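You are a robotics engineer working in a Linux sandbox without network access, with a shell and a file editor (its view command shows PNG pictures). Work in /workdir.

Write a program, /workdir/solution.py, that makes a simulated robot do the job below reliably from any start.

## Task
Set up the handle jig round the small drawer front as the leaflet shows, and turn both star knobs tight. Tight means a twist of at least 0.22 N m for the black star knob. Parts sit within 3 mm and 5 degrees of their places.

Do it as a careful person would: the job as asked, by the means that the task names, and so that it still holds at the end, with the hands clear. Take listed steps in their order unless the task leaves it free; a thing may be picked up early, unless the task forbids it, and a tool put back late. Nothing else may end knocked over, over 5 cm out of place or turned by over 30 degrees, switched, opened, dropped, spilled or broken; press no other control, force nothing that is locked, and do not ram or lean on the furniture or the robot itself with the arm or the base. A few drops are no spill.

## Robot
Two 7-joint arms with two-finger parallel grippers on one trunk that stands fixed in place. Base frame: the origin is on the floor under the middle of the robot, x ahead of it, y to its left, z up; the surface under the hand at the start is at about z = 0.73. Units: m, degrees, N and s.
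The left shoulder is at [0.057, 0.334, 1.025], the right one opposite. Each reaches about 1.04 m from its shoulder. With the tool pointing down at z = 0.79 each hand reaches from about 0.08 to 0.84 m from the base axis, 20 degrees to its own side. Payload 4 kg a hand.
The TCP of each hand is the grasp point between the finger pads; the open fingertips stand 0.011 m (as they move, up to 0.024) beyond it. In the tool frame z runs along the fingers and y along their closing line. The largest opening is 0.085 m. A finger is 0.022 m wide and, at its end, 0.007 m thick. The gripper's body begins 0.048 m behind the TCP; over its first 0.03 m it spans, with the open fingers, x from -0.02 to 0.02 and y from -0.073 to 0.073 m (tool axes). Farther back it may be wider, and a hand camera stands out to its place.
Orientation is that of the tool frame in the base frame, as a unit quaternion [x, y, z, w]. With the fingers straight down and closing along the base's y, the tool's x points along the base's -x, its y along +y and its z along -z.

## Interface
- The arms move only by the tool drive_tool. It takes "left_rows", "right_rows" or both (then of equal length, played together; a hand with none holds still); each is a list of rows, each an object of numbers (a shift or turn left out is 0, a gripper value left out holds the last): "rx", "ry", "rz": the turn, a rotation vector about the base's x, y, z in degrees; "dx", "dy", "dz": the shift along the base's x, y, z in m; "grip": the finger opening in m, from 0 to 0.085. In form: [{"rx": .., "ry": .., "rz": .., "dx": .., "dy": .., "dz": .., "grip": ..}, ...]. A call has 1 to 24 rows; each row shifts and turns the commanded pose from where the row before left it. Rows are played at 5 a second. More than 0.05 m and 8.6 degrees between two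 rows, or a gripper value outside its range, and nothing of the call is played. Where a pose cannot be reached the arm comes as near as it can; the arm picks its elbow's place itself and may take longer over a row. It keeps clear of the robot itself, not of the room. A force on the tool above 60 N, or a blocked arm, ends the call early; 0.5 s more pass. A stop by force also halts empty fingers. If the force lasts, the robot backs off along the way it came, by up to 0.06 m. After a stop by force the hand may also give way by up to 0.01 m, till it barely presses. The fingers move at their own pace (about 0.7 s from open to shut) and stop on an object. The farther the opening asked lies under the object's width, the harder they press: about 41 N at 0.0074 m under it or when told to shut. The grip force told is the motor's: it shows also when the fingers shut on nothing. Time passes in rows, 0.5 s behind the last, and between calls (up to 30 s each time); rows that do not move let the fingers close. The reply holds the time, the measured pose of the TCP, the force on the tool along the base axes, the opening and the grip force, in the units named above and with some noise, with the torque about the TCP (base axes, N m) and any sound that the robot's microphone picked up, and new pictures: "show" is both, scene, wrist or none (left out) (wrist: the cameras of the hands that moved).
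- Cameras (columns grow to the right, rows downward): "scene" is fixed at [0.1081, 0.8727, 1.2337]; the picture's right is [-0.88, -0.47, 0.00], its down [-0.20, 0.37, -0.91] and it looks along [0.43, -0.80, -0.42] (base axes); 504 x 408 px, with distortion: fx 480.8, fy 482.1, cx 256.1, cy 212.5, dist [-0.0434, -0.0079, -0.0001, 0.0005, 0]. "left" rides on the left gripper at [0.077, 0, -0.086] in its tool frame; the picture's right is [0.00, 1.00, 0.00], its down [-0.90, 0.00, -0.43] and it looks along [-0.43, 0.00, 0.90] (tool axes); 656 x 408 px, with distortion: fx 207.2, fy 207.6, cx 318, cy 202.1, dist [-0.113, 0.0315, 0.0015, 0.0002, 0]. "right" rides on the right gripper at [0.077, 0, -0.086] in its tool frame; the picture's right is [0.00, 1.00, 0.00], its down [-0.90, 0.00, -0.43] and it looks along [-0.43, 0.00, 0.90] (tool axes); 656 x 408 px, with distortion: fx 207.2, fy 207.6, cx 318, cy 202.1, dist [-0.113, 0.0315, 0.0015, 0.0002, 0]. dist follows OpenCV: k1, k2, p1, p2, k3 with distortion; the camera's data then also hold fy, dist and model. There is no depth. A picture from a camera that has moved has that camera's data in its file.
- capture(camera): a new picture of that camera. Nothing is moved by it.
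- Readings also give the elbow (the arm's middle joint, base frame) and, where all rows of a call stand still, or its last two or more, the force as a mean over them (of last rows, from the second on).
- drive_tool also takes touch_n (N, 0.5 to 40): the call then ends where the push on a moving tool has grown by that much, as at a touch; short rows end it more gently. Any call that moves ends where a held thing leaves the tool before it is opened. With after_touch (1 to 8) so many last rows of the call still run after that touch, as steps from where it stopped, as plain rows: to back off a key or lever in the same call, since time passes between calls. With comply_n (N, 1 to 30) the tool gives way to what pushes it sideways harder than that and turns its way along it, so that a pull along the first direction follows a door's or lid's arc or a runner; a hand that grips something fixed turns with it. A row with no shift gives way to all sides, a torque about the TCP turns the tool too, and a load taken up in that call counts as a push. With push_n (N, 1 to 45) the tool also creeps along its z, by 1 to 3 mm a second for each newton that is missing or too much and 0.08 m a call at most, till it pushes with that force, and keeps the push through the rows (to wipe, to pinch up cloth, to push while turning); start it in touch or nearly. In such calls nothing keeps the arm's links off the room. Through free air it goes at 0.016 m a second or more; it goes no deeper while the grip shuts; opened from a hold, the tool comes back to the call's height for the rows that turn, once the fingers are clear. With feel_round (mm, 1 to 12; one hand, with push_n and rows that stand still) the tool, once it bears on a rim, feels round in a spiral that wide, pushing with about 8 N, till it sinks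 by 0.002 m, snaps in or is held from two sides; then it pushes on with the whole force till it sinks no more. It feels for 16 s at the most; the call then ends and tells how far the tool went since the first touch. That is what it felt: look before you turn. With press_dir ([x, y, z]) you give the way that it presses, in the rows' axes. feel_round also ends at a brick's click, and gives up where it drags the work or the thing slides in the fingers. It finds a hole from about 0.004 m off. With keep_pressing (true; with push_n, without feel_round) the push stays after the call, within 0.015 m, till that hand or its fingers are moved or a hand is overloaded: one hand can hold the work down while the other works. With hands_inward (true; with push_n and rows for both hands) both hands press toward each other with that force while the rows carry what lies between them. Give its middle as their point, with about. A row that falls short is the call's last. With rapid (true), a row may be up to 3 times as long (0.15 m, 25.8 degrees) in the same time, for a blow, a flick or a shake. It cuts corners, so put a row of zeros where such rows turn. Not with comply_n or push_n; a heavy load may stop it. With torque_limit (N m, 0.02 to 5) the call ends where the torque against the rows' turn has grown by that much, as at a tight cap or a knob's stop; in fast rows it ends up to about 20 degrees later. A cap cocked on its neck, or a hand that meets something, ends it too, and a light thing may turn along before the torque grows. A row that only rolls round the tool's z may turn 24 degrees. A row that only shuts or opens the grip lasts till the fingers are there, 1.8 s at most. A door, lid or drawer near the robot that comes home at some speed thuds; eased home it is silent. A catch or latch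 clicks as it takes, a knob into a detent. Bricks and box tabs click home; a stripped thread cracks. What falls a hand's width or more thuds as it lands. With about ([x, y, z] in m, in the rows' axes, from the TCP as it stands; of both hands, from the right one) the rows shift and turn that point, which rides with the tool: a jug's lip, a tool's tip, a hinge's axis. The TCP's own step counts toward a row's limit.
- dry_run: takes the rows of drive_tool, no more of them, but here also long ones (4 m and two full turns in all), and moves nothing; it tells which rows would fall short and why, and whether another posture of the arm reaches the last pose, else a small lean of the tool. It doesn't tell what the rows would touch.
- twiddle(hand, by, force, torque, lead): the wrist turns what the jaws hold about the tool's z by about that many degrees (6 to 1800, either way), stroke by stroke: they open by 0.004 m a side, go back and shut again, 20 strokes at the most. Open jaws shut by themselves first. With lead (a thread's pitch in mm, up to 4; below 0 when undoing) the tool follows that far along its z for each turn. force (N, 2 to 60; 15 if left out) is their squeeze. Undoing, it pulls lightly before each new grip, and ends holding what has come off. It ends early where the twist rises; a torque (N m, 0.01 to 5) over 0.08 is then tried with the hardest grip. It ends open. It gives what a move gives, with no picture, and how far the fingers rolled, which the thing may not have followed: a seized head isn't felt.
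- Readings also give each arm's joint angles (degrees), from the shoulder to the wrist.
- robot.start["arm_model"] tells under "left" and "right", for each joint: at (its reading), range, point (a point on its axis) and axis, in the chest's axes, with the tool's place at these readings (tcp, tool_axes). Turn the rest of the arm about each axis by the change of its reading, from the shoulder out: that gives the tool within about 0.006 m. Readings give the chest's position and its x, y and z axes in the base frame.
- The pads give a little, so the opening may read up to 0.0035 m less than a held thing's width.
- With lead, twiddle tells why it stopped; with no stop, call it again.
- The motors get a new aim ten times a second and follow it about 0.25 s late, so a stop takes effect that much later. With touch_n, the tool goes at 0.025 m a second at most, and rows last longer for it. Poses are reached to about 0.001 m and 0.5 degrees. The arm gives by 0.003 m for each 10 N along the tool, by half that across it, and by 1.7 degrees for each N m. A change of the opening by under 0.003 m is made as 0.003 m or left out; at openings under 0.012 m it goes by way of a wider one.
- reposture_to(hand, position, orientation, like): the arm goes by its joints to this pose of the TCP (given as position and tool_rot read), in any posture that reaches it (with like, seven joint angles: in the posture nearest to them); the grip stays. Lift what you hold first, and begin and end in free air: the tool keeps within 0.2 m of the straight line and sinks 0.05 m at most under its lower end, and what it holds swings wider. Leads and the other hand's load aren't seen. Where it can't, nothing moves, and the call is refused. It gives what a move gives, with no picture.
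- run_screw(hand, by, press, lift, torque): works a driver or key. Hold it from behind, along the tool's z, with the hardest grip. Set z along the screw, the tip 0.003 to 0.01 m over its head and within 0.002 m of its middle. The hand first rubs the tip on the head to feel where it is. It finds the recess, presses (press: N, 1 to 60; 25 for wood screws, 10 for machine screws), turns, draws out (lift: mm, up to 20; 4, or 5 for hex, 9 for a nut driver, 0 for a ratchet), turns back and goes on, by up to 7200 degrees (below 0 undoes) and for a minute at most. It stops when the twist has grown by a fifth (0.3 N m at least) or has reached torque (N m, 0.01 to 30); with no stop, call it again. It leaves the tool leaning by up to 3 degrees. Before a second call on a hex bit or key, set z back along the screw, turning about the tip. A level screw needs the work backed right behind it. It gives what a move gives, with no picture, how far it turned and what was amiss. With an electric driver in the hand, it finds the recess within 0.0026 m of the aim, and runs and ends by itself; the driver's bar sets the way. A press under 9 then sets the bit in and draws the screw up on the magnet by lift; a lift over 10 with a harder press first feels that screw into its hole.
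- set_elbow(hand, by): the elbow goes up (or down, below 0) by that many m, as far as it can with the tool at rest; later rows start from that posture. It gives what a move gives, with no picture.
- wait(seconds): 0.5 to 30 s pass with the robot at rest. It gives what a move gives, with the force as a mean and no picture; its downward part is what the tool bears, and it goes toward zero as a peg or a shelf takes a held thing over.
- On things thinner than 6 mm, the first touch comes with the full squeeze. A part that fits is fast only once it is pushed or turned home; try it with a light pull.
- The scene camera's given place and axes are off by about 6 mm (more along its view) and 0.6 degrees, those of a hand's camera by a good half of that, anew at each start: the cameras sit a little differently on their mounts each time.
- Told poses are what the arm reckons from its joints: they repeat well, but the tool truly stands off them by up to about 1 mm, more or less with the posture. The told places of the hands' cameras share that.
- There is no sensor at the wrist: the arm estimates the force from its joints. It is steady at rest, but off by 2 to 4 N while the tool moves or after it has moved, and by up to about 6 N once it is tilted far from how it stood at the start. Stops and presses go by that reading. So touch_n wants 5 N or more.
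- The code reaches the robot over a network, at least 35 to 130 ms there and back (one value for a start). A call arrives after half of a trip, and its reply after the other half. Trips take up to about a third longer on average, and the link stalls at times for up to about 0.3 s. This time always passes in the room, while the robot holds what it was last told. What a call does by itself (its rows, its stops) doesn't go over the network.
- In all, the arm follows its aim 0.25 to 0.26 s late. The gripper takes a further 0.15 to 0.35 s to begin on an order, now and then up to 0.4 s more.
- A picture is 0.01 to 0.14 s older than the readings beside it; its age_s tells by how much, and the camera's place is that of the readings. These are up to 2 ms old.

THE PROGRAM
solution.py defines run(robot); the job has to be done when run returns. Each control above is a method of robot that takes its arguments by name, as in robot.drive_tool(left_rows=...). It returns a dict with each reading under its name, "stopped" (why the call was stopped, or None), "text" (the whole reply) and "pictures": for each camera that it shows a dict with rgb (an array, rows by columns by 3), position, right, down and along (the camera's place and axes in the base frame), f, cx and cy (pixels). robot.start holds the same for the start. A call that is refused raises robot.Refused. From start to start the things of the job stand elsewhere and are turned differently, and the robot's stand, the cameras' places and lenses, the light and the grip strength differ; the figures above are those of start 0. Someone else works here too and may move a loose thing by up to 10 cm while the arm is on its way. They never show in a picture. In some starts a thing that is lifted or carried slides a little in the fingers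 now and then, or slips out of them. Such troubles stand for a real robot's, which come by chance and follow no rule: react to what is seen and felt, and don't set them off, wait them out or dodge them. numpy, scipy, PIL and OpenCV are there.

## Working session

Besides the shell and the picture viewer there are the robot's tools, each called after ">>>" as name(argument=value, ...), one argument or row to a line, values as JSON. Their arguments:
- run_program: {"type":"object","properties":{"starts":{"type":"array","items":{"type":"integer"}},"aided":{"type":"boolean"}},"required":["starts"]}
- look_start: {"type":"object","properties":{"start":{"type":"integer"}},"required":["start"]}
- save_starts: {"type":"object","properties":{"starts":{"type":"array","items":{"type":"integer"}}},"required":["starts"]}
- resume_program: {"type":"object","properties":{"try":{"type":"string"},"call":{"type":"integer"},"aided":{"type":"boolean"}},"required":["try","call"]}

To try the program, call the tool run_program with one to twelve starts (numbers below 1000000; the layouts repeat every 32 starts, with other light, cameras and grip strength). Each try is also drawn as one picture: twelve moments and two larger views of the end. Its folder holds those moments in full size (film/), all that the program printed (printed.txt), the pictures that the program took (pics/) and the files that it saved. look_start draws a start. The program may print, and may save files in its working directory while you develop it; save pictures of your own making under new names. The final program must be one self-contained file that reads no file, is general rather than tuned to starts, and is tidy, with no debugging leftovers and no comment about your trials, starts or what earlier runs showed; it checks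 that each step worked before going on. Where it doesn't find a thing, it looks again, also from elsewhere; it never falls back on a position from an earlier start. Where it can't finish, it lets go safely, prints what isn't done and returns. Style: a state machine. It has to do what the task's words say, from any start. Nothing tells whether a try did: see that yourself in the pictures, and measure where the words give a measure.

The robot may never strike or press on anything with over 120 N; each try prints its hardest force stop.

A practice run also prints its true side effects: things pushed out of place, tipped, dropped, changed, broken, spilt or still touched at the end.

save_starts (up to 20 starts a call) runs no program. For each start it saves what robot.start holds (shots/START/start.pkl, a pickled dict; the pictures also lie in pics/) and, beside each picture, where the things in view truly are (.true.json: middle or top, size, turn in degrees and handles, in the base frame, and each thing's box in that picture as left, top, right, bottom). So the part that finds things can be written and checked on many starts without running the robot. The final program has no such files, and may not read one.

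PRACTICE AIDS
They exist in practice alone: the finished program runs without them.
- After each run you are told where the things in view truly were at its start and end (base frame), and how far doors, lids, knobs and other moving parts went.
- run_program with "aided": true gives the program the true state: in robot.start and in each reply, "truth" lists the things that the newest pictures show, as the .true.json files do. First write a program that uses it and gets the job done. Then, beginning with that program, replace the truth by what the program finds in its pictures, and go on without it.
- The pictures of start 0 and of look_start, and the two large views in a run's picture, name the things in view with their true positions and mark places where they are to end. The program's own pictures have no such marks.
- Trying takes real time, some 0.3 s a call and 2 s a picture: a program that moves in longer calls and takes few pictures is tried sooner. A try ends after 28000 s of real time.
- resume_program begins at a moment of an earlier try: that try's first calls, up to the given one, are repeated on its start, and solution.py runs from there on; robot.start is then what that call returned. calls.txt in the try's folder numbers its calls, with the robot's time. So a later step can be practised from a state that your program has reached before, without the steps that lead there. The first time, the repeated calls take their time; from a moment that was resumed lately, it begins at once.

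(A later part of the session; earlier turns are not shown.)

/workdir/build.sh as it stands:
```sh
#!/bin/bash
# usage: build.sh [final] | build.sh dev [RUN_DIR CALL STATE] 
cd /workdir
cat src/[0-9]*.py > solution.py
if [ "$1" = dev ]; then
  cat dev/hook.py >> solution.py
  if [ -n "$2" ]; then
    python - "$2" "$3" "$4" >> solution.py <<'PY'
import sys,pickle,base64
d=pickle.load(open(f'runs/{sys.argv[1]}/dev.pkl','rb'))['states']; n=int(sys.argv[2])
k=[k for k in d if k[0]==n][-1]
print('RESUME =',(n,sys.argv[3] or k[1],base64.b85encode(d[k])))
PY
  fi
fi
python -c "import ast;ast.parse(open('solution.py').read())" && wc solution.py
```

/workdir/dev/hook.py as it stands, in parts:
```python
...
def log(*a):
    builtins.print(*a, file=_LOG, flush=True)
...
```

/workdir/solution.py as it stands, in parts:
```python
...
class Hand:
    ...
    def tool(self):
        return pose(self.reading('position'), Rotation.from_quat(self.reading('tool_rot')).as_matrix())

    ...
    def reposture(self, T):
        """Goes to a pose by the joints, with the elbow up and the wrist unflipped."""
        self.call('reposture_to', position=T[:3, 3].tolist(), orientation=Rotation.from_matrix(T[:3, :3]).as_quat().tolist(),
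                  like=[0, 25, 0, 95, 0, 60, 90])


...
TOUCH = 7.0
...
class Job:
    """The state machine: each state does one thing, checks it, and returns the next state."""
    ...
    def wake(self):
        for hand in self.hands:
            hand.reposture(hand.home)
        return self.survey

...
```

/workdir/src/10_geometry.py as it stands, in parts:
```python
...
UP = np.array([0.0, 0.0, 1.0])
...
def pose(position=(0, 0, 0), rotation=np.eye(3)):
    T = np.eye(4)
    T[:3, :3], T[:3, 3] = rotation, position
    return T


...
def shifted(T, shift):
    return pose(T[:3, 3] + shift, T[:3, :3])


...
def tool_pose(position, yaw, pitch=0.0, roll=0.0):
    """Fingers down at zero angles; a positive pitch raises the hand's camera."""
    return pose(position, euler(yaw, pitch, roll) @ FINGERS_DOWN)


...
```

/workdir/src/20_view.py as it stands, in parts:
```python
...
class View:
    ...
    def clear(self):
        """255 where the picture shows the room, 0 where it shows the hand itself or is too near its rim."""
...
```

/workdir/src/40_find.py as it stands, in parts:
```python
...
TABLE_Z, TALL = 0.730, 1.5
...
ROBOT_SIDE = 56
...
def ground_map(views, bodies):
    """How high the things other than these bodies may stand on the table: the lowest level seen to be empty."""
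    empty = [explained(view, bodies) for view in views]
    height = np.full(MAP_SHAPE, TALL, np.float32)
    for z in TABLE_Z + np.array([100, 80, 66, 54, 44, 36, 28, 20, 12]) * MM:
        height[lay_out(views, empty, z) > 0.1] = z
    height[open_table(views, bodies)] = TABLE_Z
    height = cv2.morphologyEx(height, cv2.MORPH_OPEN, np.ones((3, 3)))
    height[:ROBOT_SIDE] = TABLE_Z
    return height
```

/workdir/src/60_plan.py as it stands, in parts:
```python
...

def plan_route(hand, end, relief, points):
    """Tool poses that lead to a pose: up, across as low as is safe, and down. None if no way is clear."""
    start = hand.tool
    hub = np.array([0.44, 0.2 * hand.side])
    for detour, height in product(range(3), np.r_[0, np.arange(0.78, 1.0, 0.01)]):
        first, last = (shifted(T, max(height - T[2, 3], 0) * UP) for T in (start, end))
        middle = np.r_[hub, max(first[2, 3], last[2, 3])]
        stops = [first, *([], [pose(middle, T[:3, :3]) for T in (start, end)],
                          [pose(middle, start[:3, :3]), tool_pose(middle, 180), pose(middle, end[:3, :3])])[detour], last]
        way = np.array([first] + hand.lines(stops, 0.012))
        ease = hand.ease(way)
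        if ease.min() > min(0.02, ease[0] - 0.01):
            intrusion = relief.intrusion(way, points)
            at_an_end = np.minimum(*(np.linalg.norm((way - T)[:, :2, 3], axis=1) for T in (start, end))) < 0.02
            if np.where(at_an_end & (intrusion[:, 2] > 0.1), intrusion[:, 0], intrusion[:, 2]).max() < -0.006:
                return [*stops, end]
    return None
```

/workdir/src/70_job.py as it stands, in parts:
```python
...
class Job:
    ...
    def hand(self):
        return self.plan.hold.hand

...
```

View /workdir/v/o.png

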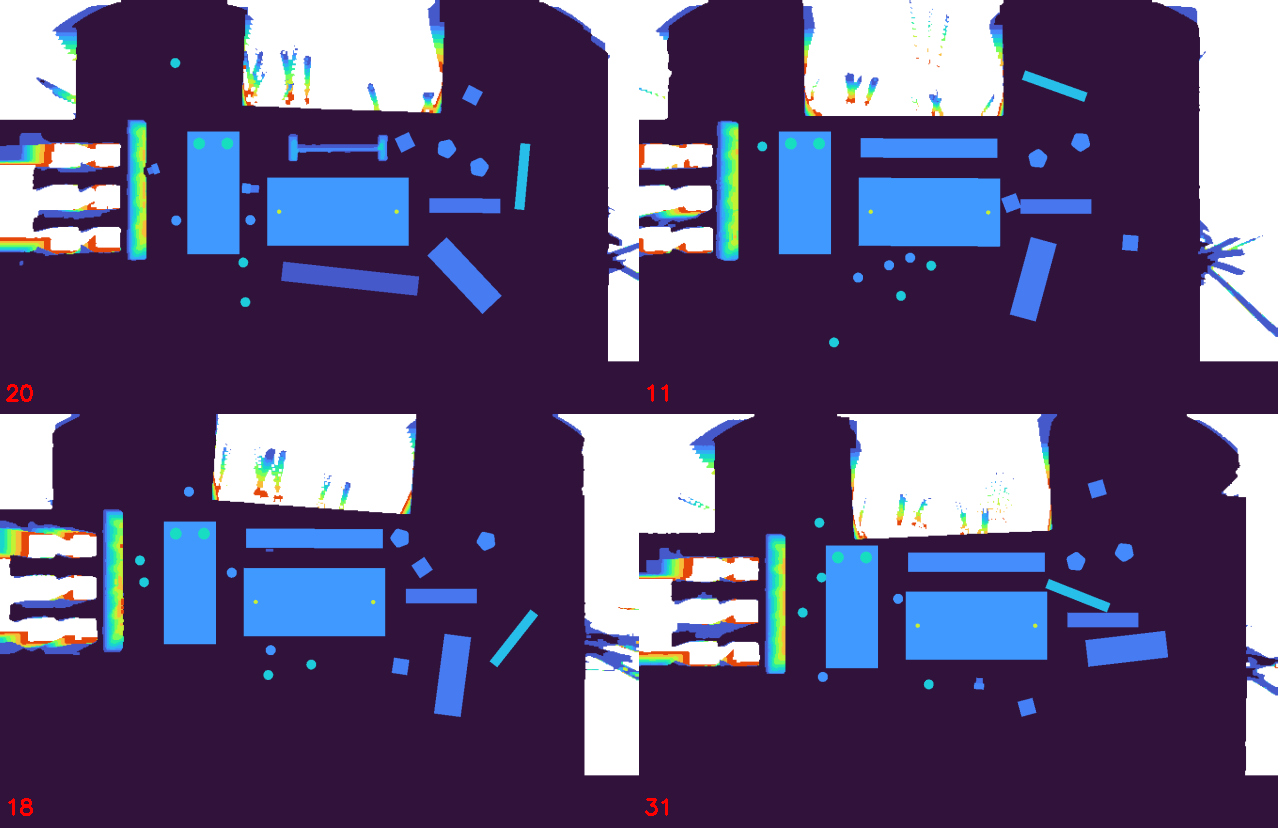

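```bash
cd /workdir && python - <<'EOF'
p='src/60_plan.py'; s=open(p).read()
old=s[s.index("def plan_route"):s.index("        way = np.array([first] + hand.lines")]
new='''def detours(hand, first, last):
    """The stops between two poses: none, or drawn back toward the robot, or over a place where the wrist turns freely."""
    hub = np.array([0.44, 0.2 * hand.side, max(first[2, 3], last[2, 3])])
    return ([], [shifted(T, [min(0.5 - T[0, 3], 0), 0, 0]) for T in (first, last)],
            [pose(hub, first[:3, :3]), pose(hub, last[:3, :3])],
            [pose(hub, first[:3, :3]), tool_pose(hub, 180), pose(hub, last[:3, :3])])


def plan_route(hand, end, relief, points):
    """Tool poses that lead to a pose: up, across as low as is safe, and down. None if no way is clear."""
    start = hand.tool
    for detour, height in product(range(4), np.r_[0, np.arange(0.78, 1.0, 0.01)]):
        first, last = (shifted(T, max(height - T[2, 3], 0) * UP) for T in (start, end))
        stops = [first, *detours(hand, first, last)[detour], last]
'''
s=s.replace(old,new); open(p,'w').write(s)
p='src/40_find.py'; s=open(p).read()
s=s.replace("    height[:ROBOT_SIDE] = TABLE_Z\n","    height[cv2.morphologyEx((height == TALL).astype(np.uint8), cv2.MORPH_CLOSE, np.ones((13, 13))) > 0] = TALL\n    height[:ROBOT_SIDE] = TABLE_Z\n")
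open(p,'w').write(s)
EOF
python dev/plansim.py '[20]'; ./build.sh dev
```

```text
20 9 dog:l0 0.2 | dog:l0 0.4 | dog:l30NONE 3.2NONE | dog:l7 w15 meet[420 -22 854] 45/45 1.4 | fenc:r0 0.6 | fron:r0 1.4 d7 | bloc:r15 1.4 | bloc:r30h 3.2H | bar:l0 0.2 | bush:l0 0.4 | bush:l0 0.4 | bush:l15~ 2.5 d0 | bush:l15 w13 meet[486 -22 861] 60/45 1.1 | wash:l0 0.5 d2 | wash:l7 1.0 d3 | knob:r0 0.1 | knob:r0 0.3
 1701 10666 87065 solution.py
```

>>> run_program(
  starts=[1,4,2],
  aided=true,
)

```text
start 1: the program ran to its end; ended at 865 s after 537 calls; force stops 0; side effects: none; picture: runs/014_start1/film.png
truly, at the start (base frame, m): brass dog middle [0.43, 0.305, 0.747], turned 155.0 degrees; brass dog middle [0.432, 0.107, 0.747], turned 30.0 degrees; brass dog middle [0.391, 0.378, 0.747], turned -42.0 degrees; brass dog middle [0.444, 0.171, 0.747], turned 6.0 degrees; silver drill bush middle [0.474, 0.398, 0.741], turned -49.0 degrees; silver drill bush middle [0.617, 0.259, 0.741], turned 6.0 degrees; black drill bush middle [0.512, 0.253, 0.741], turned -110.0 degrees; small drawer front middle [0.389, -0.257, 0.739], turned 178.0 degrees; dowelled fence middle [0.472, -0.047, 0.746], turned 89.0 degrees; red guide bar middle [0.725, 0.06, 0.746], turned -90.0 degrees; spacer block middle [0.454, -0.17, 0.739], turned 132.0 degrees; thick washer middle [0.735, 0.355, 0.766], turned -90.0 degrees; spacer block middle [0.722, -0.189, 0.739], turned -119.0 degrees; thick washer middle [0.735, 0.295, 0.766], turned -90.0 degrees; black star knob middle [0.798, -0.178, 0.74], turned 110.0 degrees; black star knob middle [0.721, -0.338, 0.74], turned -160.0 degrees
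truly, at the end (base frame, m): brass dog middle [0.59, 0.156, 0.753], turned 147.0 degrees; brass dog middle [0.629, 0.005, 0.753], turned 16.0 degrees; brass dog middle [0.629, 0.115, 0.753], turned 2.0 degrees; silver drill bush middle [0.59, 0.125, 0.785], turned -73.0 degrees; silver drill bush middle [0.591, -0.003, 0.785], turned -3.0 degrees; black drill bush middle [0.59, 0.06, 0.785], turned -125.0 degrees; small drawer front middle [0.589, 0.059, 0.763], turned -90.0 degrees; dowelled fence middle [0.551, 0.06, 0.756], turned 90.0 degrees; red guide bar middle [0.59, 0.061, 0.779], turned -90.0 degrees; spacer block middle [0.59, 0.186, 0.763], turned 90.0 degrees; thick washer middle [0.59, -0.065, 0.787], turned -130.0 degrees; thick washer middle [0.59, 0.186, 0.787], turned -97.0 degrees; black star knob middle [0.798, -0.178, 0.74], turned 110.0 degrees; black star knob middle [0.421, 0.0, 0.74], turned -160.0 degrees; brass knob middle [0.51, 0.485, 0.753], turned 90.0 degrees; dark drawer middle [0.53, 0.553, 0.774], turned -90.0 degrees
[400] The star knob did not go in.
[405] The star knob did not go in.
[410] The star knob did not go in.
[415] The star knob was not held as it should be.
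[521] The star knob did not go in.
[526] The star knob did not go in.
[532] The star knob did not go in.
[537] The star knob was not held as it should be.
537 calls, 158 pics, 405s

start 4: the program ran to its end; ended at 1222 s after 764 calls; force stops 0; side effects: jig knob1 is still touched; picture: runs/014_start4/film.png
truly, at the start (base frame, m): brass dog middle [0.421, 0.076, 0.747], turned 138.0 degrees; brass dog middle [0.621, 0.19, 0.747], turned 75.0 degrees; brass dog middle [0.325, 0.116, 0.747], turned 58.0 degrees; brass dog middle [0.835, 0.275, 0.747], turned -165.0 degrees; silver drill bush middle [0.516, 0.19, 0.741], turned 61.0 degrees; silver drill bush middle [0.487, 0.131, 0.74], turned -89.0 degrees; black drill bush middle [0.688, 0.209, 0.741], turned -73.0 degrees; small drawer front middle [0.421, -0.145, 0.739], turned -63.0 degrees; dowelled fence middle [0.679, -0.264, 0.746], turned 90.0 degrees; red guide bar middle [0.73, 0.011, 0.746], turned -91.0 degrees; spacer block middle [0.817, -0.356, 0.739], turned -3.0 degrees; thick washer middle [0.735, 0.305, 0.766], turned -90.0 degrees; spacer block middle [0.73, -0.344, 0.739], turned -172.0 degrees; thick washer middle [0.735, 0.245, 0.766], turned -90.0 degrees; black star knob middle [0.731, -0.176, 0.74], turned -152.0 degrees; black star knob middle [0.759, -0.255, 0.74], turned 112.0 degrees
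truly, at the end (base frame, m): brass dog middle [0.629, 0.065, 0.753], turned 154.0 degrees; brass dog middle [0.629, -0.045, 0.753], turned 21.0 degrees; silver drill bush middle [0.59, 0.073, 0.785], turned 45.0 degrees; silver drill bush middle [0.59, -0.055, 0.785], turned 82.0 degrees; black drill bush middle [0.59, 0.009, 0.785], turned -104.0 degrees; small drawer front middle [0.59, 0.009, 0.763], turned -90.0 degrees; dowelled fence middle [0.551, 0.01, 0.756], turned 90.0 degrees; red guide bar middle [0.59, 0.01, 0.779], turned -90.0 degrees; spacer block middle [0.589, 0.135, 0.763], turned 90.0 degrees; thick washer middle [0.591, -0.115, 0.787], turned -118.0 degrees; thick washer middle [0.59, 0.134, 0.787], turned -99.0 degrees; black star knob middle [0.589, -0.114, 0.819], turned -180.0 degrees; black star knob middle [0.759, -0.255, 0.74], turned 112.0 degrees; brass knob middle [0.51, 0.435, 0.753], turned 90.0 degrees; dark drawer middle [0.53, 0.503, 0.774], turned -90.0 degrees; brass knob middle [0.56, 0.435, 0.753], turned 90.0 degrees
[216] The drawer front was not held as it should be.
[384] The guide bar was not held as it should be.
[633] The star knob did not go in.
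[641] The star knob did not go in.
[646] The star knob did not go in.
[651] The star knob was not held as it should be.
[758] The star knob did not go in.
[764] The star knob did not go in.
764 calls, 245 pics, 557s

start 2: the program ran to its end; ended at 762 s after 472 calls; force stops 0; side effects: none; picture: runs/014_start2/film.png
truly, at the start (base frame, m): brass dog middle [0.497, 0.141, 0.747], turned 173.0 degrees; brass dog middle [0.481, 0.205, 0.747], turned 127.0 degrees; brass dog middle [0.39, 0.366, 0.747], turned 91.0 degrees; brass dog middle [0.388, 0.258, 0.747], turned 1.0 degrees; silver drill bush middle [0.792, 0.353, 0.741], turned 143.0 degrees; silver drill bush middle [0.673, 0.133, 0.741], turned 146.0 degrees; black drill bush middle [0.539, 0.223, 0.741], turned 17.0 degrees; small drawer front middle [0.523, -0.26, 0.739], turned -83.0 degrees; dowelled fence middle [0.422, -0.106, 0.746], turned 151.0 degrees; red guide bar middle [0.725, 0.06, 0.746], turned -90.0 degrees; spacer block middle [0.43, 0.098, 0.739], turned 128.0 degrees; thick washer middle [0.735, 0.355, 0.766], turned -90.0 degrees; spacer block middle [0.755, -0.313, 0.739], turned 1.0 degrees; thick washer middle [0.735, 0.295, 0.766], turned -90.0 degrees; black star knob middle [0.669, -0.169, 0.74], turned 102.0 degrees; black star knob middle [0.817, -0.221, 0.74], turned -138.0 degrees
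truly, at the end (base frame, m): brass dog middle [0.59, -0.035, 0.753], turned 101.0 degrees; brass dog middle [0.629, 0.115, 0.753], turned 120.0 degrees; brass dog middle [0.59, 0.156, 0.753], turned 56.0 degrees; brass dog middle [0.629, 0.006, 0.753], turned -21.0 degrees; silver drill bush middle [0.792, 0.353, 0.741], turned 143.0 degrees; silver drill bush middle [0.673, 0.133, 0.741], turned 146.0 degrees; black drill bush middle [0.539, 0.223, 0.741], turned 17.0 degrees; small drawer front middle [0.545, -0.182, 0.748], turned -77.0 degrees; dowelled fence middle [0.551, 0.06, 0.756], turned 90.0 degrees; red guide bar middle [0.725, 0.06, 0.746], turned -90.0 degrees; spacer block middle [0.43, 0.098, 0.739], turned 128.0 degrees; thick washer middle [0.735, 0.355, 0.766], turned -90.0 degrees; spacer block middle [0.755, -0.313, 0.739], turned 1.0 degrees; thick washer middle [0.735, 0.295, 0.766], turned -90.0 degrees; black star knob middle [0.669, -0.169, 0.74], turned 102.0 degrees; black star knob middle [0.817, -0.221, 0.74], turned -138.0 degrees
[110] Things round the brass dog are not where they were.
[296] The drawer front was not held as it should be.
[384] No drawer front is to be seen.
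[472] No drawer front is to be seen.
472 calls, 186 pics, 347s
```

```bash
cd /workdir && cat > dev/seg.sh <<'EOF'
#!/bin/bash
# seg.sh RUN FROM TO [width]
awk -v a=$2 -v b=$3 '/^  [0-9]+ t/{n=$1} n>=a && n<=b' /workdir/runs/$1/log.txt | sed -e 's/stopped in row \([0-9]*\) ([a-z]* hand): the force on the tool changed.*/TOUCH r\1/' -e "s/{'show': 'wrist'}/LOOK/" -e 's/ E\[[^]]*\]//' -e 's/  */ /g' | cut -c1-${4:-200}
EOF
chmod +x dev/seg.sh; dev/seg.sh 014_start1 386 405 260; grep -h "measure" runs/014_start1/log.txt | awk '$0!~/ 0\.[0-2]/' | cut -c1-100
```

```text
 386 t616 r 2 [ 720.4 -337.5 785. ] [ -0.2 -0. -87.7] F[ 1.3 -0.8 1.7] g54.1 
 387 t617 r 1 [ 720. -336.6 785.4] [ 0.4 0.1 -87.7] F[ 0.9 -1.4 -0.8] g54.1 
 388 t618 r 1 [ 721.3 -337.2 785. ] [ -0.2 -0. -87.7] F[ 1.3 -3.5 0.2] g54.1 
 389 t619 r 1 [ 720.2 -337.6 785.2] [ -0.1 -0.1 -87.7] F[ 2. -1.2 0.4] g54.1 
 390 t620 r 1 [ 721.4 -337.2 785.5] [ -0.1 -0.1 -87.7] F[ 1.8 -0.4 2.6] g54.1 
 391 t622 r 7 {'touch_n': 7.0} [ 720.3 -336.5 760.3] [ -0.1 0.1 -87.2] F[0.2 0. 1.6] g54.1 
 392 t623 r 2 [ 720.6 -336.7 760.4] [ 0.2 0.1 -87.2] F[-0.2 -1.9 0. ] g38.1 
 393 t625 r 4 [ 719.5 -336.8 790.6] [ 0.2 0.1 -87.2] F[ 1.1 -0.2 -0.4] g38.1 
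 394 t626 r 1 LOOK [ 719.5 -336.7 790.1] [ 0.2 0.1 -87.2] F[ 1.2 -0.3 -0.5] g38.1 
 > fit_held star knob 0.76 moved [-0. -0.9 -0.5] [ 0.1 -0.1 0.1] at [ 719.5 -338. 769.6] [92.9 -0.4 0. ]
== carry @394 303s
 > plan_route 3 z838
 395 t628 r 11 [589.8 -64.2 839.6] [ -0.4 -0.4 -36.6] F[ 0. -1.1 -1.3] g38.1 
== align @395 305s
 396 t629 r 1 LOOK [589.8 -63.8 838.9] [ -0.3 -0.3 -36.6] F[ 1.3 -1.9 -0.8] g38.1 
 > fit_held star knob 0.73 moved [0.1 0.3 0. ] [ 0.1 0. -0.2] at [591. -64.5 818.4] [143.3 0.2 0. ]
 > locate [589.5 -64. 806.3] [ 0.2 -0. 0. ]
== insert @396 306s
 397 t630 r 1 [588. -63.5 832.7] [ -0.3 -0.3 -35.6] F[ 0.4 -1. -0.2] g38.1 
 398 t632 r 5 {'touch_n': 7.0} [589.2 -64.5 825.4] [ -0.4 -0.5 -35.9] F[ 5.3 -0.8 0.9] g38.1 TOUCH r4
 399 t634 r 10 {'touch_n': 16} [588.2 -63.7 836.1] [ 0. -0.3 -35.4] F[-0.3 0.4 -0.5] g38.1 
 400 t635 r 1 [588.3 -63.7 838.4] [ 0. -0.3 -35.4] F[ 1.7 -0.6 -0.2] g38.1 
!! The star knob did not go in.
== align @400 309s
 401 t636 r 1 LOOK [588.3 -63.7 838.2] [ 0. -0.3 -35.4] F[ 1.6 -0.5 -0.1] g38.1 
 > fit_held star knob 0.74 moved [-0.3 0.8 -0.1] [0.1 0.1 0.6] at [589.3 -63.4 817.6] [145.1 -0.1 -0.3]
 > locate [589.6 -64. 806.1] [ 0.1 -0. 0. ]
== insert @401 310s
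 402 t637 r 1 [588.9 -64.5 831.7] [ -0.3 0.3 -36.4] F[-0.6 -1.6 -0.8] g38.1 
 403 t638 r 5 {'touch_n': 7.0} [589.1 -64.5 825.6] [ -0.6 -0.4 -36.4] F[ 0.5 -3. 1.8] g38.1 
 404 t641 r 10 {'touch_n': 16} [588.6 -63.9 832.2] [ -0.4 -0.5 -36.4] F[ 0.6 -0.4 -0.8] g38.1 
 405 t642 r 1 [589.1 -63.7 838.4] [ -0.4 -0.5 -36.4] F[ 0.3 -0.9 -2.3] g38.1 
!! The star knob did not go in.
== align @405 313s
   > measure brass dog 0.72 off [-0.   0.8 -0.7] [-0.4 -0.5 -1.6]
   > measure brass dog 0.71 off [-0.5 -0.5 -0.2] [-0.7 -0.7  0.7]
   > measure spacer block 0.66 off [ 0.3  0.4 -0.1] [-0.2 -0.1 -0.4]
   > measure silver bush 0.80 off [ 0.9  0.4 -0.7] [ 0.5 -0.2  0. ]
```

```bash
cd /workdir && dev/seg.sh 014_start2 286 296 300;  dev/seg.sh 014_start4 209 216 300; dev/seg.sh 014_start4 375 384 300; dev/seg.sh 014_start2 107 110
```

```text
 286 t455 r 1 LOOK [ 522.6 -259.7 806.2] [ -0.2 -0. -82.9] F[-0.5 0.5 1. ] g72.0 
 > refresh True 0.82 [ 523.1 -259.8 739.3] [ 7.4 0. -0. ]
 plan right drawer front cost 1.00 pick [ 523.1 -259.8 761.9] [ -0. -0. -82.6] open 56/72 goal [590.4 60.6 763.5] [180. -0.1 -0. ] slot True drop 5.1
== grasp @286 200s
 > plan_route 3 z807
 287 t456 r 1 [ 523.7 -259.3 807.4] [ -0.2 -0. -82.5] F[ 0.1 0.9 -0.1] g72.0 
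 288 t457 r 3 [ 523.1 -260.3 786.7] [ 0.3 0.2 -82.8] F[0.2 0.3 1.3] g72.0 
 289 t459 r 7 {'touch_n': 7.0} [ 522.6 -259.6 761.9] [ -0.2 0.1 -82.7] F[-0.2 -0.4 1.4] g72.0 
 290 t461 r 2 [ 522.4 -259.6 762.4] [ -0.2 -0.3 -82.7] F[-0.8 0.5 0.7] g56.1 
 291 t462 r 4 [ 523. -260.2 791.8] [ -0.2 -0.3 -82.7] F[-0.7 -0.1 -0.6] g56.1 
 292 t463 r 1 LOOK [ 522.9 -259.9 791.5] [ -0.2 -0.3 -82.7] F[-0.8 -0.1 -0.4] g56.1 
 > fit_held drawer front 0.82 moved [ 1.1 -0.3 0.1] [ 0.1 -0. 0.1] at [ 524.2 -260.5 768.6] [-172.6 0.3 0.2]
== carry @292 203s
 > plan_route 3 z840
 293 t465 r 14 [ 551.1 -120.6 840.3] [ -0. 0.2 -85.8] F[0.3 0.1 1. ] g1.7 stopped in row 7 (right hand): the held thing left the tool; the commanded pose is now the measured one stopped in row 7 (right hand): the held thing left the tool; the commanded pose is now the measured one
== recover @293 204s
 294 t467 r wait {'seconds': 1.5} [ 551.2 -120.7 840.5] [ 0.2 0. -85.8] F[0.9 1. 1.1] g0.0 
 295 t469 r 2 [ 551.2 -120.7 840.5] [ 0.2 0. -85.8] F[0.7 1. 0.9] g68.5 
 296 t470 r 2 [ 550.7 -121. 885.4] [ 0.2 0. -85.8] F[ 0.1 -0.1 -0.5] g68.5 
!! The drawer front was not held as it should be.
== survey @296 205s
 > plan_route 3 z1020
 209 t332 r 1 [ 419.7 -144. 786.7] [ -0.1 0.2 -61.4] F[-0.3 -0.1 -1.1] g72.5 
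 210 t334 r 7 {'touch_n': 7.0} [ 421.4 -144.8 761.7] [ 0.1 -0.2 -60.9] F[1.1 0.3 1.8] g72.5 
 211 t336 r 2 [ 421.3 -144.9 762. ] [ 0.1 -0.2 -60.9] F[1.1 0.7 1.7] g56.1 
 212 t337 r 4 [ 421.6 -145. 792.2] [ 0.1 -0.2 -60.9] F[ 0. -0.5 -0.8] g55.5 
 213 t338 r 1 LOOK [ 421.9 -144.9 791.5] [ 0.1 -0.2 -60.9] F[ 1.4 0.3 -0.8] g42.5 stopped in row 1 (right hand): the held thing left the tool; the commanded pose is now the measured one stopped in row 1 (right hand): the held thing left the tool; the commanded pose is now the measured one
 > fit_held drawer front 0.13 moved [-0.3 0.4 -0.1] [0. 0. 0.3] at [ 421.5 -144. 768.4] [-150.6 0.3 -0. ]
== recover @213 142s
 214 t340 r wait {'seconds': 1.5} [ 421.8 -145. 791.6] [ 0.1 -0.2 -60.9] F[ 1.2 0.5 -1.1] g0.0 
 215 t342 r 2 [ 421.8 -145. 791.6] [ 0.1 -0.2 -60.9] F[ 1.2 0.5 -1. ] g68.5 
 216 t343 r 2 [ 421.6 -145.1 837.1] [ 0.2 -0.4 -61. ] F[-0.6 0.2 -1.7] g68.5 
!! The drawer front was not held as it should be.
== survey @216 143s
 > plan_route 3 z1020
 375 t609 l 1 [729.4 15.9 788.6] [-15.1 0.2 88.7] F[0.4 2. 0.6] g56.1 
 376 t610 l 1 [728.5 15.5 788.8] [-15.1 0.2 88.7] F[0.5 1.8 0.5] g56.1 
 377 t612 l 7 {'touch_n': 7.0} [729.4 15.1 763.9] [-14.6 0.3 88.8] F[0.8 0.4 1.6] g56.1 
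 378 t614 l 2 [729.1 15.4 763.5] [-14.9 0.7 88.9] F[ 0.6 -0.5 0.2] g40.0 
 379 t615 l 4 [729.5 15.6 793.5] [-14.9 0.7 88.9] F[-0.8 0.5 -3. ] g40.0 
 380 t616 l 1 LOOK [729.5 15.6 793.8] [-14.9 0.7 88.9] F[-1.1 0.1 -2.1] g40.0 
 > fit_held guide bar 0.50 moved [-0.6 0.6 0.4] [-0.5 -0. 0.1] at [728.7 11.9 776.8] [-1.2 0.4 -0.3]
== carry @380 276s
 > plan_route 3 z830
 381 t618 l 6 [588.9 13. 830.2] [-14.3 -0.2 89.9] F[ 0.1 -0.2 -0.6] g29.5 stopped in row 6 (left hand): the held thing left the tool; the commanded pose is now the measured one stopped in row 6 (left hand): the held thing left the tool; the commanded pose is now the measured one
== recover @381 277s
 382 t620 l wait {'seconds': 1.5} [588.8 13. 830. ] [-14.3 -0.2 89.9] F[ 0.1 0.4 -0.2] g0.0 
 383 t622 l 2 [588.9 13. 830. ] [-14.3 -0.2 89.9] F[ 0.1 0.4 -0.1] g52.4 
 384 t623 l 2 [588.4 13.3 875.1] [-14.2 -0.2 89.9] F[ 1.4 0.4 -0.9] g52.4 
!! The guide bar was not held as it should be.
== survey @384 279s
 > plan_route 3 z1020
 107 t182 l 2 [649.5 70. 851. ] [ 0.1 0.2 23.4] F[-0.1 -0.4 -1.3] g85.3 
 108 t183 l 1 LOOK [649.5 70.1 851.1] [ 0.1 0.2 23.4] F[ 0. -0.4 -1.3] g85.3 
 > measure brass dog 0.73 off [0.4 0.2 0.4] [-0.9 -0.3 0.6]
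== choose @108 75s
 plan left brass dog cost 0.32 pick [389.2 261.5 775. ] [-6. 4.5 53.6] open 20/36 goal [628.4 6.8 753.7] [-158.9 -0.1 -0. ] slot True drop 0.0
== approach @108 76s
 > plan_route 3 z820
 109 t186 l 9 [389.6 261.9 819.8] [-6.2 4.3 53.5] F[-0.7 0. -1. ] g35.9 
 110 t187 l 1 LOOK [389.8 261.7 819.5] [-6. 4.5 53.5] F[-0.7 0.2 -1.5] g35.9 
 > refresh False 0.04 [387.2 260.5 746.8] [-10.3 -0. -0. ]
!! Things round the brass dog are not where they were.
 plan left brass dog cost 0.32 pick [389.2 261.5 775. ] [-6. 4.5 53.6] open 20/36 goal [628.4 6.8 753.7] [-158.9 -0.1 -0. ] slot True drop 0.0
== survey @110 78s
 > plan_route 3 z1020
```

```bash
cd /workdir && ls runs/009_start32 runs/010_start32; grep -n -i "knob\|twid\|twist" runs/009_start32/printed.txt runs/010_start32/printed.txt | cut -c1-330 | head -24; tail -12 runs/010_start32/calls.txt;  dev/seg.sh 014_start4 628 646 260 | grep -v "^==\|^!!"
```

```text
runs/009_start32:
calls.txt
film
film.png
log.pkl
pics
printed.txt
solution.py

runs/010_start32:
calls.txt
film
film.png
log.pkl
pics
printed.txt
solution.py
runs/010_start32/printed.txt:4:tw: t378.6 p [ 0.59   -0.0648  0.823 ] err [0. 0. 0.] rot [0. 0. 0.] F [ 0.8 -0.2  0.6] M [-0.07  0.    0.02] gap 0.0572 0.1 j [ 29  50   7  72  -7  58 -47] fingers rolled: 450.0 | strokes: 5 | stopped: the twist at the wrist rose to the torque asked for
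125 187.6 s drive_tool
126 189.0 s drive_tool
127 189.8 s drive_tool
128 190.8 s drive_tool
129 191.9 s drive_tool
130 194.5 s drive_tool
131 259.4 s twiddle
132 260.3 s drive_tool
133 323.6 s twiddle
134 324.4 s drive_tool
135 378.6 s twiddle
136 379.5 s drive_tool
 628 t1009 r 1 [ 590.4 -113.4 833.3] [ -0.2 0.1 -36.3] F[ 0.1 -0.7 -0.5] g38.1 
 629 t1010 r 1 [ 587.8 -113.8 832.6] [ 0. -0.4 -36.2] F[-1.4 -1. -0.9] g38.1 
 630 t1010 r 1 [ 589.1 -113.7 833. ] [ -0.7 -0.3 -36.7] F[-0.1 0.3 -0.3] g38.1 
 631 t1012 r 5 {'touch_n': 7.0} [ 589.6 -114.2 826.6] [ -0.4 -0. -36.4] F[-1.1 -1.3 5.3] g38.1 
 632 t1014 r 10 {'touch_n': 16} [ 589.2 -113.2 832.8] [ -0.2 0.1 -36.2] F[-1.3 0.8 -1.6] g38.1 
 633 t1015 r 1 [ 588.8 -113.7 839.6] [ -0.2 0.1 -36.2] F[-0.7 0.2 -2.1] g38.1 
 634 t1016 r 1 LOOK [ 588.8 -113.6 839.2] [ -0.2 0.1 -36.2] F[-0.7 0.4 -2.2] g38.1 
 > fit_held star knob 0.74 moved [ 0.1 0. -0.3] [0.1 0.1 0.2] at [ 588.9 -114.2 817.3] [144.5 -0.3 0. ]
 > locate [ 589.1 -114.3 805.9] [ 0.1 -0. -0. ]
 635 t1017 r 1 [ 589.7 -114. 832.7] [ -0.1 -0.2 -36.6] F[-0.9 0.1 -1.3] g38.1 
 636 t1018 r 1 [ 588. -113.5 834.1] [ -0.5 -0.4 -36.5] F[-0.5 0.3 0.4] g38.1 
 637 t1018 r 1 [ 588.7 -113. 832.5] [ -0.4 -0.5 -36.5] F[-0.4 -0.2 1.3] g38.1 
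 638 t1019 r 1 [ 589.3 -114.1 833.8] [ -0.3 0.2 -36.6] F[-0.6 0. -1.3] g38.1 
 639 t1021 r 6 {'touch_n': 7.0} [ 589.6 -114.1 826.8] [ -0.4 -0. -36.6] F[-0.8 -0.2 0.9] g38.1 TOUCH r6
 640 t1024 r 10 {'touch_n': 16} [ 589. -113.6 836.2] [ -0.3 -0. -36.6] F[ 0.2 0.2 -2. ] g38.1 
 641 t1024 r 1 [ 589. -113.7 839.3] [ -0.3 -0. -36.6] F[-0.7 -0.3 -1.5] g38.1 
 642 t1025 r 1 LOOK [ 588.9 -113.6 838.9] [ -0.3 -0. -36.6] F[-0.6 -0.2 -1.3] g38.1 
 > fit_held star knob 0.72 moved [ 0.1 -0.3 0.1] [ 0.1 0. -0.2] at [ 589.2 -114.4 817.1] [143.8 -0.3 -0. ]
 > locate [ 589.1 -114.3 805.9] [ 0.1 -0. -0. ]
 643 t1026 r 1 [ 588.9 -113.2 833.6] [ -0.6 -0.4 -36.5] F[-0.9 -0.6 -0.5] g38.1 
 644 t1028 r 5 {'touch_n': 7.0} [ 589.6 -113.9 827. ] [ -0.5 -0.2 -36.3] F[-2. -0.5 5.5] g38.1 
 645 t1030 r 10 {'touch_n': 16} [ 588.9 -113.3 832.4] [ -0.1 -0.1 -36.1] F[ 0.3 -0.6 -0.7] g38.1 
 646 t1031 r 1 [ 588.6 -113.4 839.3] [ -0.2 0.1 -36.1] F[-0.1 0.9 -2.3] g38.1 
```

```bash
cd /workdir && tail -22 runs/009_start32/printed.txt | cut -c1-220; grep -n -A22 "def run" runs/009_start32/solution.py | cut -c1-200; tail -8 runs/010_start32/printed.txt | cut -c1-250
```

```text
 start [-0.5 -1.2] end [-1.3 -0.7] z 0.7977 F [-1.7  0.4  1.8] gap 0.02 stop True
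feel: t96.6 p [0.5513 0.0601 0.7844] err [0. 0. 0.] rot [0. 0. 0.] F [-0.5  1.4  1.5] M [-0.07 -0.08 -0.08] gap 0.02 22.9 j [35 58 -7 63  7 59 47] the right tool went since the first touch: [-0.0016, 0.0008, -0.013] | st
grip: t109.6 p [ 0.7512 -0.1363  0.7601] err [ 0.2 -0.3  0.1] rot [-0.19 -0.18 -0.23] F [ 0.9 -0.8  1.3] M [ 0.07 -0.04 -0.11] gap 0.032 23.1 j [ 18  76  10  25 -10  80  20] 
(0, 0) start [1.1 0.3] end [0.7 0.2] z 0.8149 F [-0.2  0.6  1. ] gap 0.032 stop False
(1.5, 0) start [1.1 0.7] end [0.7 0.7] z 0.8271 F [-1.  -0.4  1.5] gap 0.032 stop True
(-1.5, 0) start [ 0.6 -0.3] end [ 0.8 -0.6] z 0.8158 F [2.9 1.5 2.3] gap 0.032 stop False
(0, 1.5) start [-0.4 -0.4] end [ 0.6 -0.6] z 0.8154 F [-0.1 -0.2  0. ] gap 0.032 stop False
(0, -1.5) start [0.2 0.2] end [ 0.5 -0.5] z 0.827 F [-0.3 -0.3  2.2] gap 0.032 stop True
(3, 0) start [-0.4  0. ] end [-0.4 -0.1] z 0.8271 F [-0.3 -0.5  2.6] gap 0.032 stop True
(0, 3) start [0.5 0.6] end [0.2 0.4] z 0.8272 F [-0.6  1.1  1.2] gap 0.032 stop True
 start [0.1 0. ] end [-0.4 -0.2] z 0.8273 F [-1.4  0.8  2.5] gap 0.032 stop True
feel: t169.2 p [ 0.5893 -0.064   0.7839] err [0. 0. 0.] rot [0. 0. 0.] F [-0.3 -1.2  1.8] M [ 0.07 -0.02  0.05] gap 0.032 22.8 j [25 53 -3 73  4 54 61] the right tool went since the first touch: [-0.0033, 0.0012, -0.0433
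 start [0.3 0. ] end [0.3 0. ] z 0.7839 F [-0.3 -0.5  1.8] gap 0.032 stop True
grip: t184.5 p [ 0.6815 -0.1384  0.7631] err [ 0.5 -0.4  0.1] rot [-0.16 -0.   -0.16] F [1.3 0.1 0.1] M [-0.15  0.17 -0.02] gap 0.0392 23.0 j [15 62 -4 56  4 62 70] 
(0, 0) start [0.4 0. ] end [ 0.5 -0.1] z 0.8287 F [-0.2  0.1  0.3] gap 0.0392 stop True
(1.5, 0) start [-1.2 -1.6] end [-1.2 -1.6] z 0.8354 F [-3.  -1.8 -2.9] gap 0.038 stop True
(-1.5, 0) start [0.  0.2] end [0.1 0.4] z 0.8411 F [-0.4  0.2  1.6] gap 0.0 stop True
(0, 1.5) start [-0.3 -0.8] end [ 0.  -0.6] z 0.8413 F [-1.  -1.   1.2] gap 0.0 stop True
(0, -1.5) start [0.3 0.3] end [0.3 0.7] z 0.8411 F [0.  0.  0.8] gap 0.0 stop True
(3, 0) start [-1.1 -0.5] end [-0.7 -0.3] z 0.8411 F [0.3 0.1 1.4] gap 0.0 stop True
(0, 3) start [ 0.4 -0.7] end [ 0.5 -0.4] z 0.841 F [-1.2 -1.4  2.2] gap 0.0 stop True
 start [-0.3  0.2] end [0.  0.3] z 0.8412 F [-0.5 -1.5  1.4] gap 0.0 stop True
72:def run(robot):
73-    A=Arm(robot,'right'); L=Arm(robot,'left')
74-    A.home([0.42,-0.35,0.98],-90,[0,25,0,95,0,60,90])
75-    L.home([0.42,0.35,0.98],90,[0,25,0,95,0,60,90])
76-    B=np.array([0.59,0.06]); S=B+[0,-0.125]
77-    A.grip(0)
78-    for xy,z0,z1,tag in (([0.57,-0.3],0.765,0.745,'table'),(B+[0,-0.05],0.79,0.77,'plate'),(S,0.845,0.82,'stud')):
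79-        over(A,xy,ori(-90))
80-        for k in range(2): probe(A,xy,z0,z1,5,tag)
81-    # fence
82-    pick(A,[0.603,-0.21],0.765+0.024-0.010,ori(-90),0.04)
83-    F=B+[-0.0388,0]
84-    over(A,F,ori(-90)); A.snap('fence over')
85-    DS=[(0,0),(1.5,0),(-1.5,0),(0,1.5),(0,-1.5)]
86-    scan(A,F,0.806,0.778,DS)
87-    probe(A,F+[0.003,0],0.806,0.778); feel(A); A.snap('fence in'); A.grip(0.035); up(A); A.snap('fence done')
88-    # spacer
89-    pick(A,[0.751,-0.136],0.749+0.023-0.012,ori(-57-90),0.05)
90-    over(A,S,ori(-90)); A.snap('spacer over')
91-    scan(A,S,0.845,0.815,DS+[(3,0),(0,3)])
92-    probe(A,S+[0.003,0],0.845,0.815); feel(A); probe(A,A.p[:2],A.p[2],0.775); A.snap('spacer on'); A.grip(0.045); up(A); A.snap('spacer done')
93-    # washer is far: use the knob directly
94-    pick(A,[0.681,-0.138],0.751+0.022-0.010,ori(-90),0.06)
start: t194.5 p [ 0.5905 -0.065   0.8289] err [0. 0. 0.] rot [0. 0. 0.] F [-0.2  0.1  0.3] M [-0.05  0.    0.01] gap 0.0392 22.4 j [24 50 -4 70  4 60 61] stopped in row 10 (right hand): the force on the tool changed by as much as was asked; the comma
tw: t259.4 p [ 0.5902 -0.0642  0.8261] err [0. 0. 0.] rot [0. 0. 0.] F [-0.4 -0.6  0.5] M [ 0.04  0.02 -0.02] gap 0.0588 0.0 j [  39   51   26   72  -24   61 -100] fingers rolled: 900.0 | strokes: 6
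tw: t323.6 p [ 0.5903 -0.0647  0.8238] err [0. 0. 0.] rot [0. 0. 0.] F [1.2 0.5 1.1] M [-0.22  0.15  0.06] gap 0.0584 0.1 j [  46   54   40   73  -35   65 -164] fingers rolled: 790.0 | strokes: 5
tw: t378.6 p [ 0.59   -0.0648  0.823 ] err [0. 0. 0.] rot [0. 0. 0.] F [ 0.8 -0.2  0.6] M [-0.07  0.    0.02] gap 0.0572 0.1 j [ 29  50   7  72  -7  58 -47] fingers rolled: 450.0 | strokes: 5 | stopped: the twist at the wrist rose to the torque asked
```

```bash
cd /workdir && ./build.sh dev; cat >> solution.py <<'EOF'
def run(robot):
    global _LOG,_R
    _LOG=open('log.txt','w'); _R=robot; J=Job(robot); J.wake(); L,R=J.hands
    for h,T in ((R,tool_pose([.589,-.114,.86],-36)),(R,tool_pose([.72,-.337,.82],-88)),(L,tool_pose([.59,.06,.86],90))):
        h.reposture(T); c=T[:3,3].copy(); out=[]
        def go(d,n=1,tag='',**k):
            r=dict(zip(('dx','dy','dz'),(np.array(d)/n*1e-3).tolist())); h.reply=robot.drive_tool(**{h.name+'_rows':[r]*n},**k); c[:]+=np.array(d)*1e-3
            e=(h.tool[:3,3]-c)*1e3; a=Rotation.from_matrix(h.tool[:3,:3]@T[:3,:3].T).as_rotvec(degrees=True)
            log(tag,d,n,e,a)
        log('---',h.name)
        go([0,0,0]); go([40,0,20],2); go([0,0,0]); go([0,0,0]); go([-40,0,-20],2); go([0,0,0]); go([0,0,0]); go([0,0,0],5)
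        for d in ([1,0,0],[-1,0,0],[1,1,0],[-1,-1,0],[0,0,-5],[0,0,5]): go(d); 
        go([0,0,-10],5,touch_n=7); go([0,0,0]); go([0,0,10],2); go([0,0,-10],10,touch_n=7); go([0,0,0]); go([0,0,10],2); go([0,0,-10],5);go([0,0,0])
        h.reposture(h.home)
EOF
```

```text
 1701 10666 87065 solution.py
```

>>> run_program(
  starts=[4],
  aided=true,
)

```text
start 4: the program ran to its end; ended at 91 s after 74 calls; force stops 0; side effects: none; picture: runs/015_start4/film.png
truly, at the start (base frame, m): brass dog middle [0.421, 0.076, 0.747], turned 138.0 degrees; brass dog middle [0.621, 0.19, 0.747], turned 75.0 degrees; brass dog middle [0.325, 0.116, 0.747], turned 58.0 degrees; brass dog middle [0.835, 0.275, 0.747], turned -165.0 degrees; silver drill bush middle [0.516, 0.19, 0.741], turned 61.0 degrees; silver drill bush middle [0.487, 0.131, 0.74], turned -89.0 degrees; black drill bush middle [0.688, 0.209, 0.741], turned -73.0 degrees; small drawer front middle [0.421, -0.145, 0.739], turned -63.0 degrees; dowelled fence middle [0.679, -0.264, 0.746], turned 90.0 degrees; red guide bar middle [0.73, 0.011, 0.746], turned -91.0 degrees; spacer block middle [0.817, -0.356, 0.739], turned -3.0 degrees; thick washer middle [0.735, 0.305, 0.766], turned -90.0 degrees; spacer block middle [0.73, -0.344, 0.739], turned -172.0 degrees; thick washer middle [0.735, 0.245, 0.766], turned -90.0 degrees; black star knob middle [0.731, -0.176, 0.74], turned -152.0 degrees; black star knob middle [0.759, -0.255, 0.74], turned 112.0 degrees
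truly, at the end (base frame, m): brass dog middle [0.421, 0.076, 0.747], turned 138.0 degrees; brass dog middle [0.621, 0.19, 0.747], turned 75.0 degrees; brass dog middle [0.325, 0.116, 0.747], turned 58.0 degrees; brass dog middle [0.835, 0.275, 0.747], turned -165.0 degrees; silver drill bush middle [0.516, 0.19, 0.741], turned 61.0 degrees; silver drill bush middle [0.487, 0.131, 0.74], turned -89.0 degrees; black drill bush middle [0.688, 0.209, 0.741], turned -73.0 degrees; small drawer front middle [0.421, -0.145, 0.739], turned -63.0 degrees; dowelled fence middle [0.679, -0.264, 0.746], turned 90.0 degrees; red guide bar middle [0.73, 0.011, 0.746], turned -91.0 degrees; spacer block middle [0.817, -0.356, 0.739], turned -3.0 degrees; thick washer middle [0.735, 0.305, 0.766], turned -90.0 degrees; spacer block middle [0.73, -0.344, 0.739], turned -172.0 degrees; thick washer middle [0.735, 0.245, 0.766], turned -90.0 degrees; black star knob middle [0.731, -0.176, 0.74], turned -152.0 degrees; black star knob middle [0.759, -0.255, 0.74], turned 112.0 degrees
```

```bash
cd /workdir && cat runs/015_start4/log.txt | tr -s ' '
```

```text
--- right
 [0, 0, 0] 1 [-0.1 0.2 -0.6] [ 0. 0.1 -0.3]
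 [40, 0, 20] 2 [-0.1 -0.3 -0.7] [ 0.1 0.2 -0.3]
 [0, 0, 0] 1 [-0.2 -0.4 -0.2] [ 0. 0.1 -0.3]
 [0, 0, 0] 1 [-0.3 -0.5 -0.1] [ 0. 0.1 -0.3]
 [-40, 0, -20] 2 [0.2 0.1 0.6] [-0. -0.1 -0.3]
 [0, 0, 0] 1 [-0.3 0.3 -0.1] [-0.1 0.1 -0.2]
 [0, 0, 0] 1 [-0.3 0.3 -0.2] [-0.1 0.1 -0.2]
 [0, 0, 0] 5 [-0.3 0.3 -0.1] [-0.1 0.1 -0.2]
 [1, 0, 0] 1 [ 0.3 -0.1 -0.2] [-0.1 0.1 -0.2]
 [-1, 0, 0] 1 [-0.3 0.4 -0.3] [-0.1 0.1 -0.2]
 [1, 1, 0] 1 [0.3 0. 0.3] [-0.1 0.1 -0.2]
 [-1, -1, 0] 1 [0.4 0.4 0. ] [-0.1 0.1 -0.2]
 [0, 0, -5] 1 [0. 0.2 0.1] [-0.1 0.1 -0.2]
 [0, 0, 5] 1 [-0.4 0. 0.3] [-0.1 0.1 -0.2]
 [0, 0, -10] 5 [-0.4 -0.2 -0.4] [-0.1 0.1 -0.2]
 [0, 0, 0] 1 [-0.3 -0.2 0.1] [-0.1 0.1 -0.2]
 [0, 0, 10] 2 [0. 0.1 0. ] [ 0. 0. -0.2]
 [0, 0, -10] 10 [ 0.4 0.3 -0.7] [-0.1 0.1 -0.2]
 [0, 0, 0] 1 [ 0.4 0.3 -0.5] [-0.1 0.1 -0.2]
 [0, 0, 10] 2 [-0.3 -0.1 -0.5] [-0.1 0.1 -0.2]
 [0, 0, -10] 5 [ 0.1 -0.1 -0.7] [-0.1 0.1 -0.2]
 [0, 0, 0] 1 [ 0.2 -0.1 -0.2] [-0.1 0.1 -0.2]
--- right
 [0, 0, 0] 1 [-0.3 0.3 0. ] [-0.1 0.1 -0.1]
 [40, 0, 20] 2 [ 0.1 -0.3 0.1] [-0.1 0.2 -0.1]
 [0, 0, 0] 1 [0. 0. 0.1] [-0.1 0.1 -0.1]
 [0, 0, 0] 1 [0. 0. 0.2] [-0.1 0.1 -0.1]
 [-40, 0, -20] 2 [-0.1 0.6 0. ] [ 0. 0. -0.1]
 [0, 0, 0] 1 [ 0.1 0.3 -0.2] [-0.1 0.1 -0.1]
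 [0, 0, 0] 1 [ 0.1 0.3 -0.3] [-0.1 0.1 -0.1]
 [0, 0, 0] 5 [ 0.1 0.3 -0.2] [-0.1 0.1 -0.1]
 [1, 0, 0] 1 [ 0.6 -0.3 0.1] [-0.1 0.1 -0.1]
 [-1, 0, 0] 1 [ 0.2 0.4 -0.3] [-0.1 0.1 -0.1]
 [1, 1, 0] 1 [ 0. -0.2 0.2] [-0.1 0.1 -0.1]
 [-1, -1, 0] 1 [ 0. 0.3 -0.1] [-0.1 0.1 -0.1]
 [0, 0, -5] 1 [-0.2 -0.3 -0.2] [-0.1 0.1 -0.1]
 [0, 0, 5] 1 [-0.2 0.2 -0.2] [-0.1 0.1 -0.1]
 [0, 0, -10] 5 [ 0.1 -0.1 -0.2] [-0.1 0.1 -0.1]
 [0, 0, 0] 1 [ 0.1 -0.1 0. ] [-0.1 0.1 -0.1]
 [0, 0, 10] 2 [ 0.1 -0.5 0.2] [-0.1 0.1 -0.1]
 [0, 0, -10] 10 [-0.2 0.1 0.3] [-0.1 0.1 -0.1]
 [0, 0, 0] 1 [-0.2 -0.2 0.3] [-0.1 0.1 -0.1]
 [0, 0, 10] 2 [-0.4 -0.1 0.5] [-0.1 0.1 -0.1]
 [0, 0, -10] 5 [ 0.1 -0.1 0.4] [-0.1 0.1 -0.1]
 [0, 0, 0] 1 [-0.2 0.2 0.5] [-0.1 0.1 -0.1]
--- left
 [0, 0, 0] 1 [0.2 0.3 0.4] [ 0.1 0.1 -0.2]
 [40, 0, 20] 2 [-0.7 0.7 -0.7] [ 0.1 0.2 -0.2]
 [0, 0, 0] 1 [-0.8 0.4 -0.2] [ 0.1 0.1 -0.2]
 [0, 0, 0] 1 [-0.5 0.2 0.1] [ 0.1 0.1 -0.2]
 [-40, 0, -20] 2 [-0.4 -0.3 0.4] [ 0.2 -0. -0.2]
 [0, 0, 0] 1 [ 0. -0.2 0.1] [ 0.1 0.1 -0.2]
 [0, 0, 0] 1 [-0.1 -0.1 0. ] [ 0.1 0.1 -0.2]
 [0, 0, 0] 5 [-0.1 -0.2 0.1] [ 0.1 0.1 -0.2]
 [1, 0, 0] 1 [0. 0.5 0.2] [ 0.1 0.1 -0.2]
 [-1, 0, 0] 1 [-0.1 -0.2 0. ] [ 0.1 0.1 -0.2]
 [1, 1, 0] 1 [ 0.1 -0.5 0.3] [ 0.1 0.1 -0.2]
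 [-1, -1, 0] 1 [-0.2 -0.2 -0.2] [ 0.1 0.1 -0.2]
 [0, 0, -5] 1 [ 0.1 -0.1 -0.4] [ 0.1 0.1 -0.2]
 [0, 0, 5] 1 [ 0.1 -0.2 0.8] [ 0.2 -0. -0.2]
 [0, 0, -10] 5 [ 0.3 -0.1 -0.1] [ 0.1 0.1 -0.2]
 [0, 0, 0] 1 [ 0.3 -0.1 -0.1] [ 0.1 0.1 -0.2]
 [0, 0, 10] 2 [-0.2 0.1 0.2] [ 0.2 -0. -0.2]
 [0, 0, -10] 10 [ 0.1 -0.2 -0.4] [ 0.1 0.1 -0.1]
 [0, 0, 0] 1 [ 0.1 -0.2 -0.2] [ 0.1 0.1 -0.1]
 [0, 0, 10] 2 [-0.5 0. 0.2] [ 0.1 0.1 -0.1]
 [0, 0, -10] 5 [-0.4 -0.1 -0.1] [ 0.1 0.1 -0.1]
 [0, 0, 0] 1 [-0.3 0. 0.3] [ 0.1 0.1 -0.1]
```

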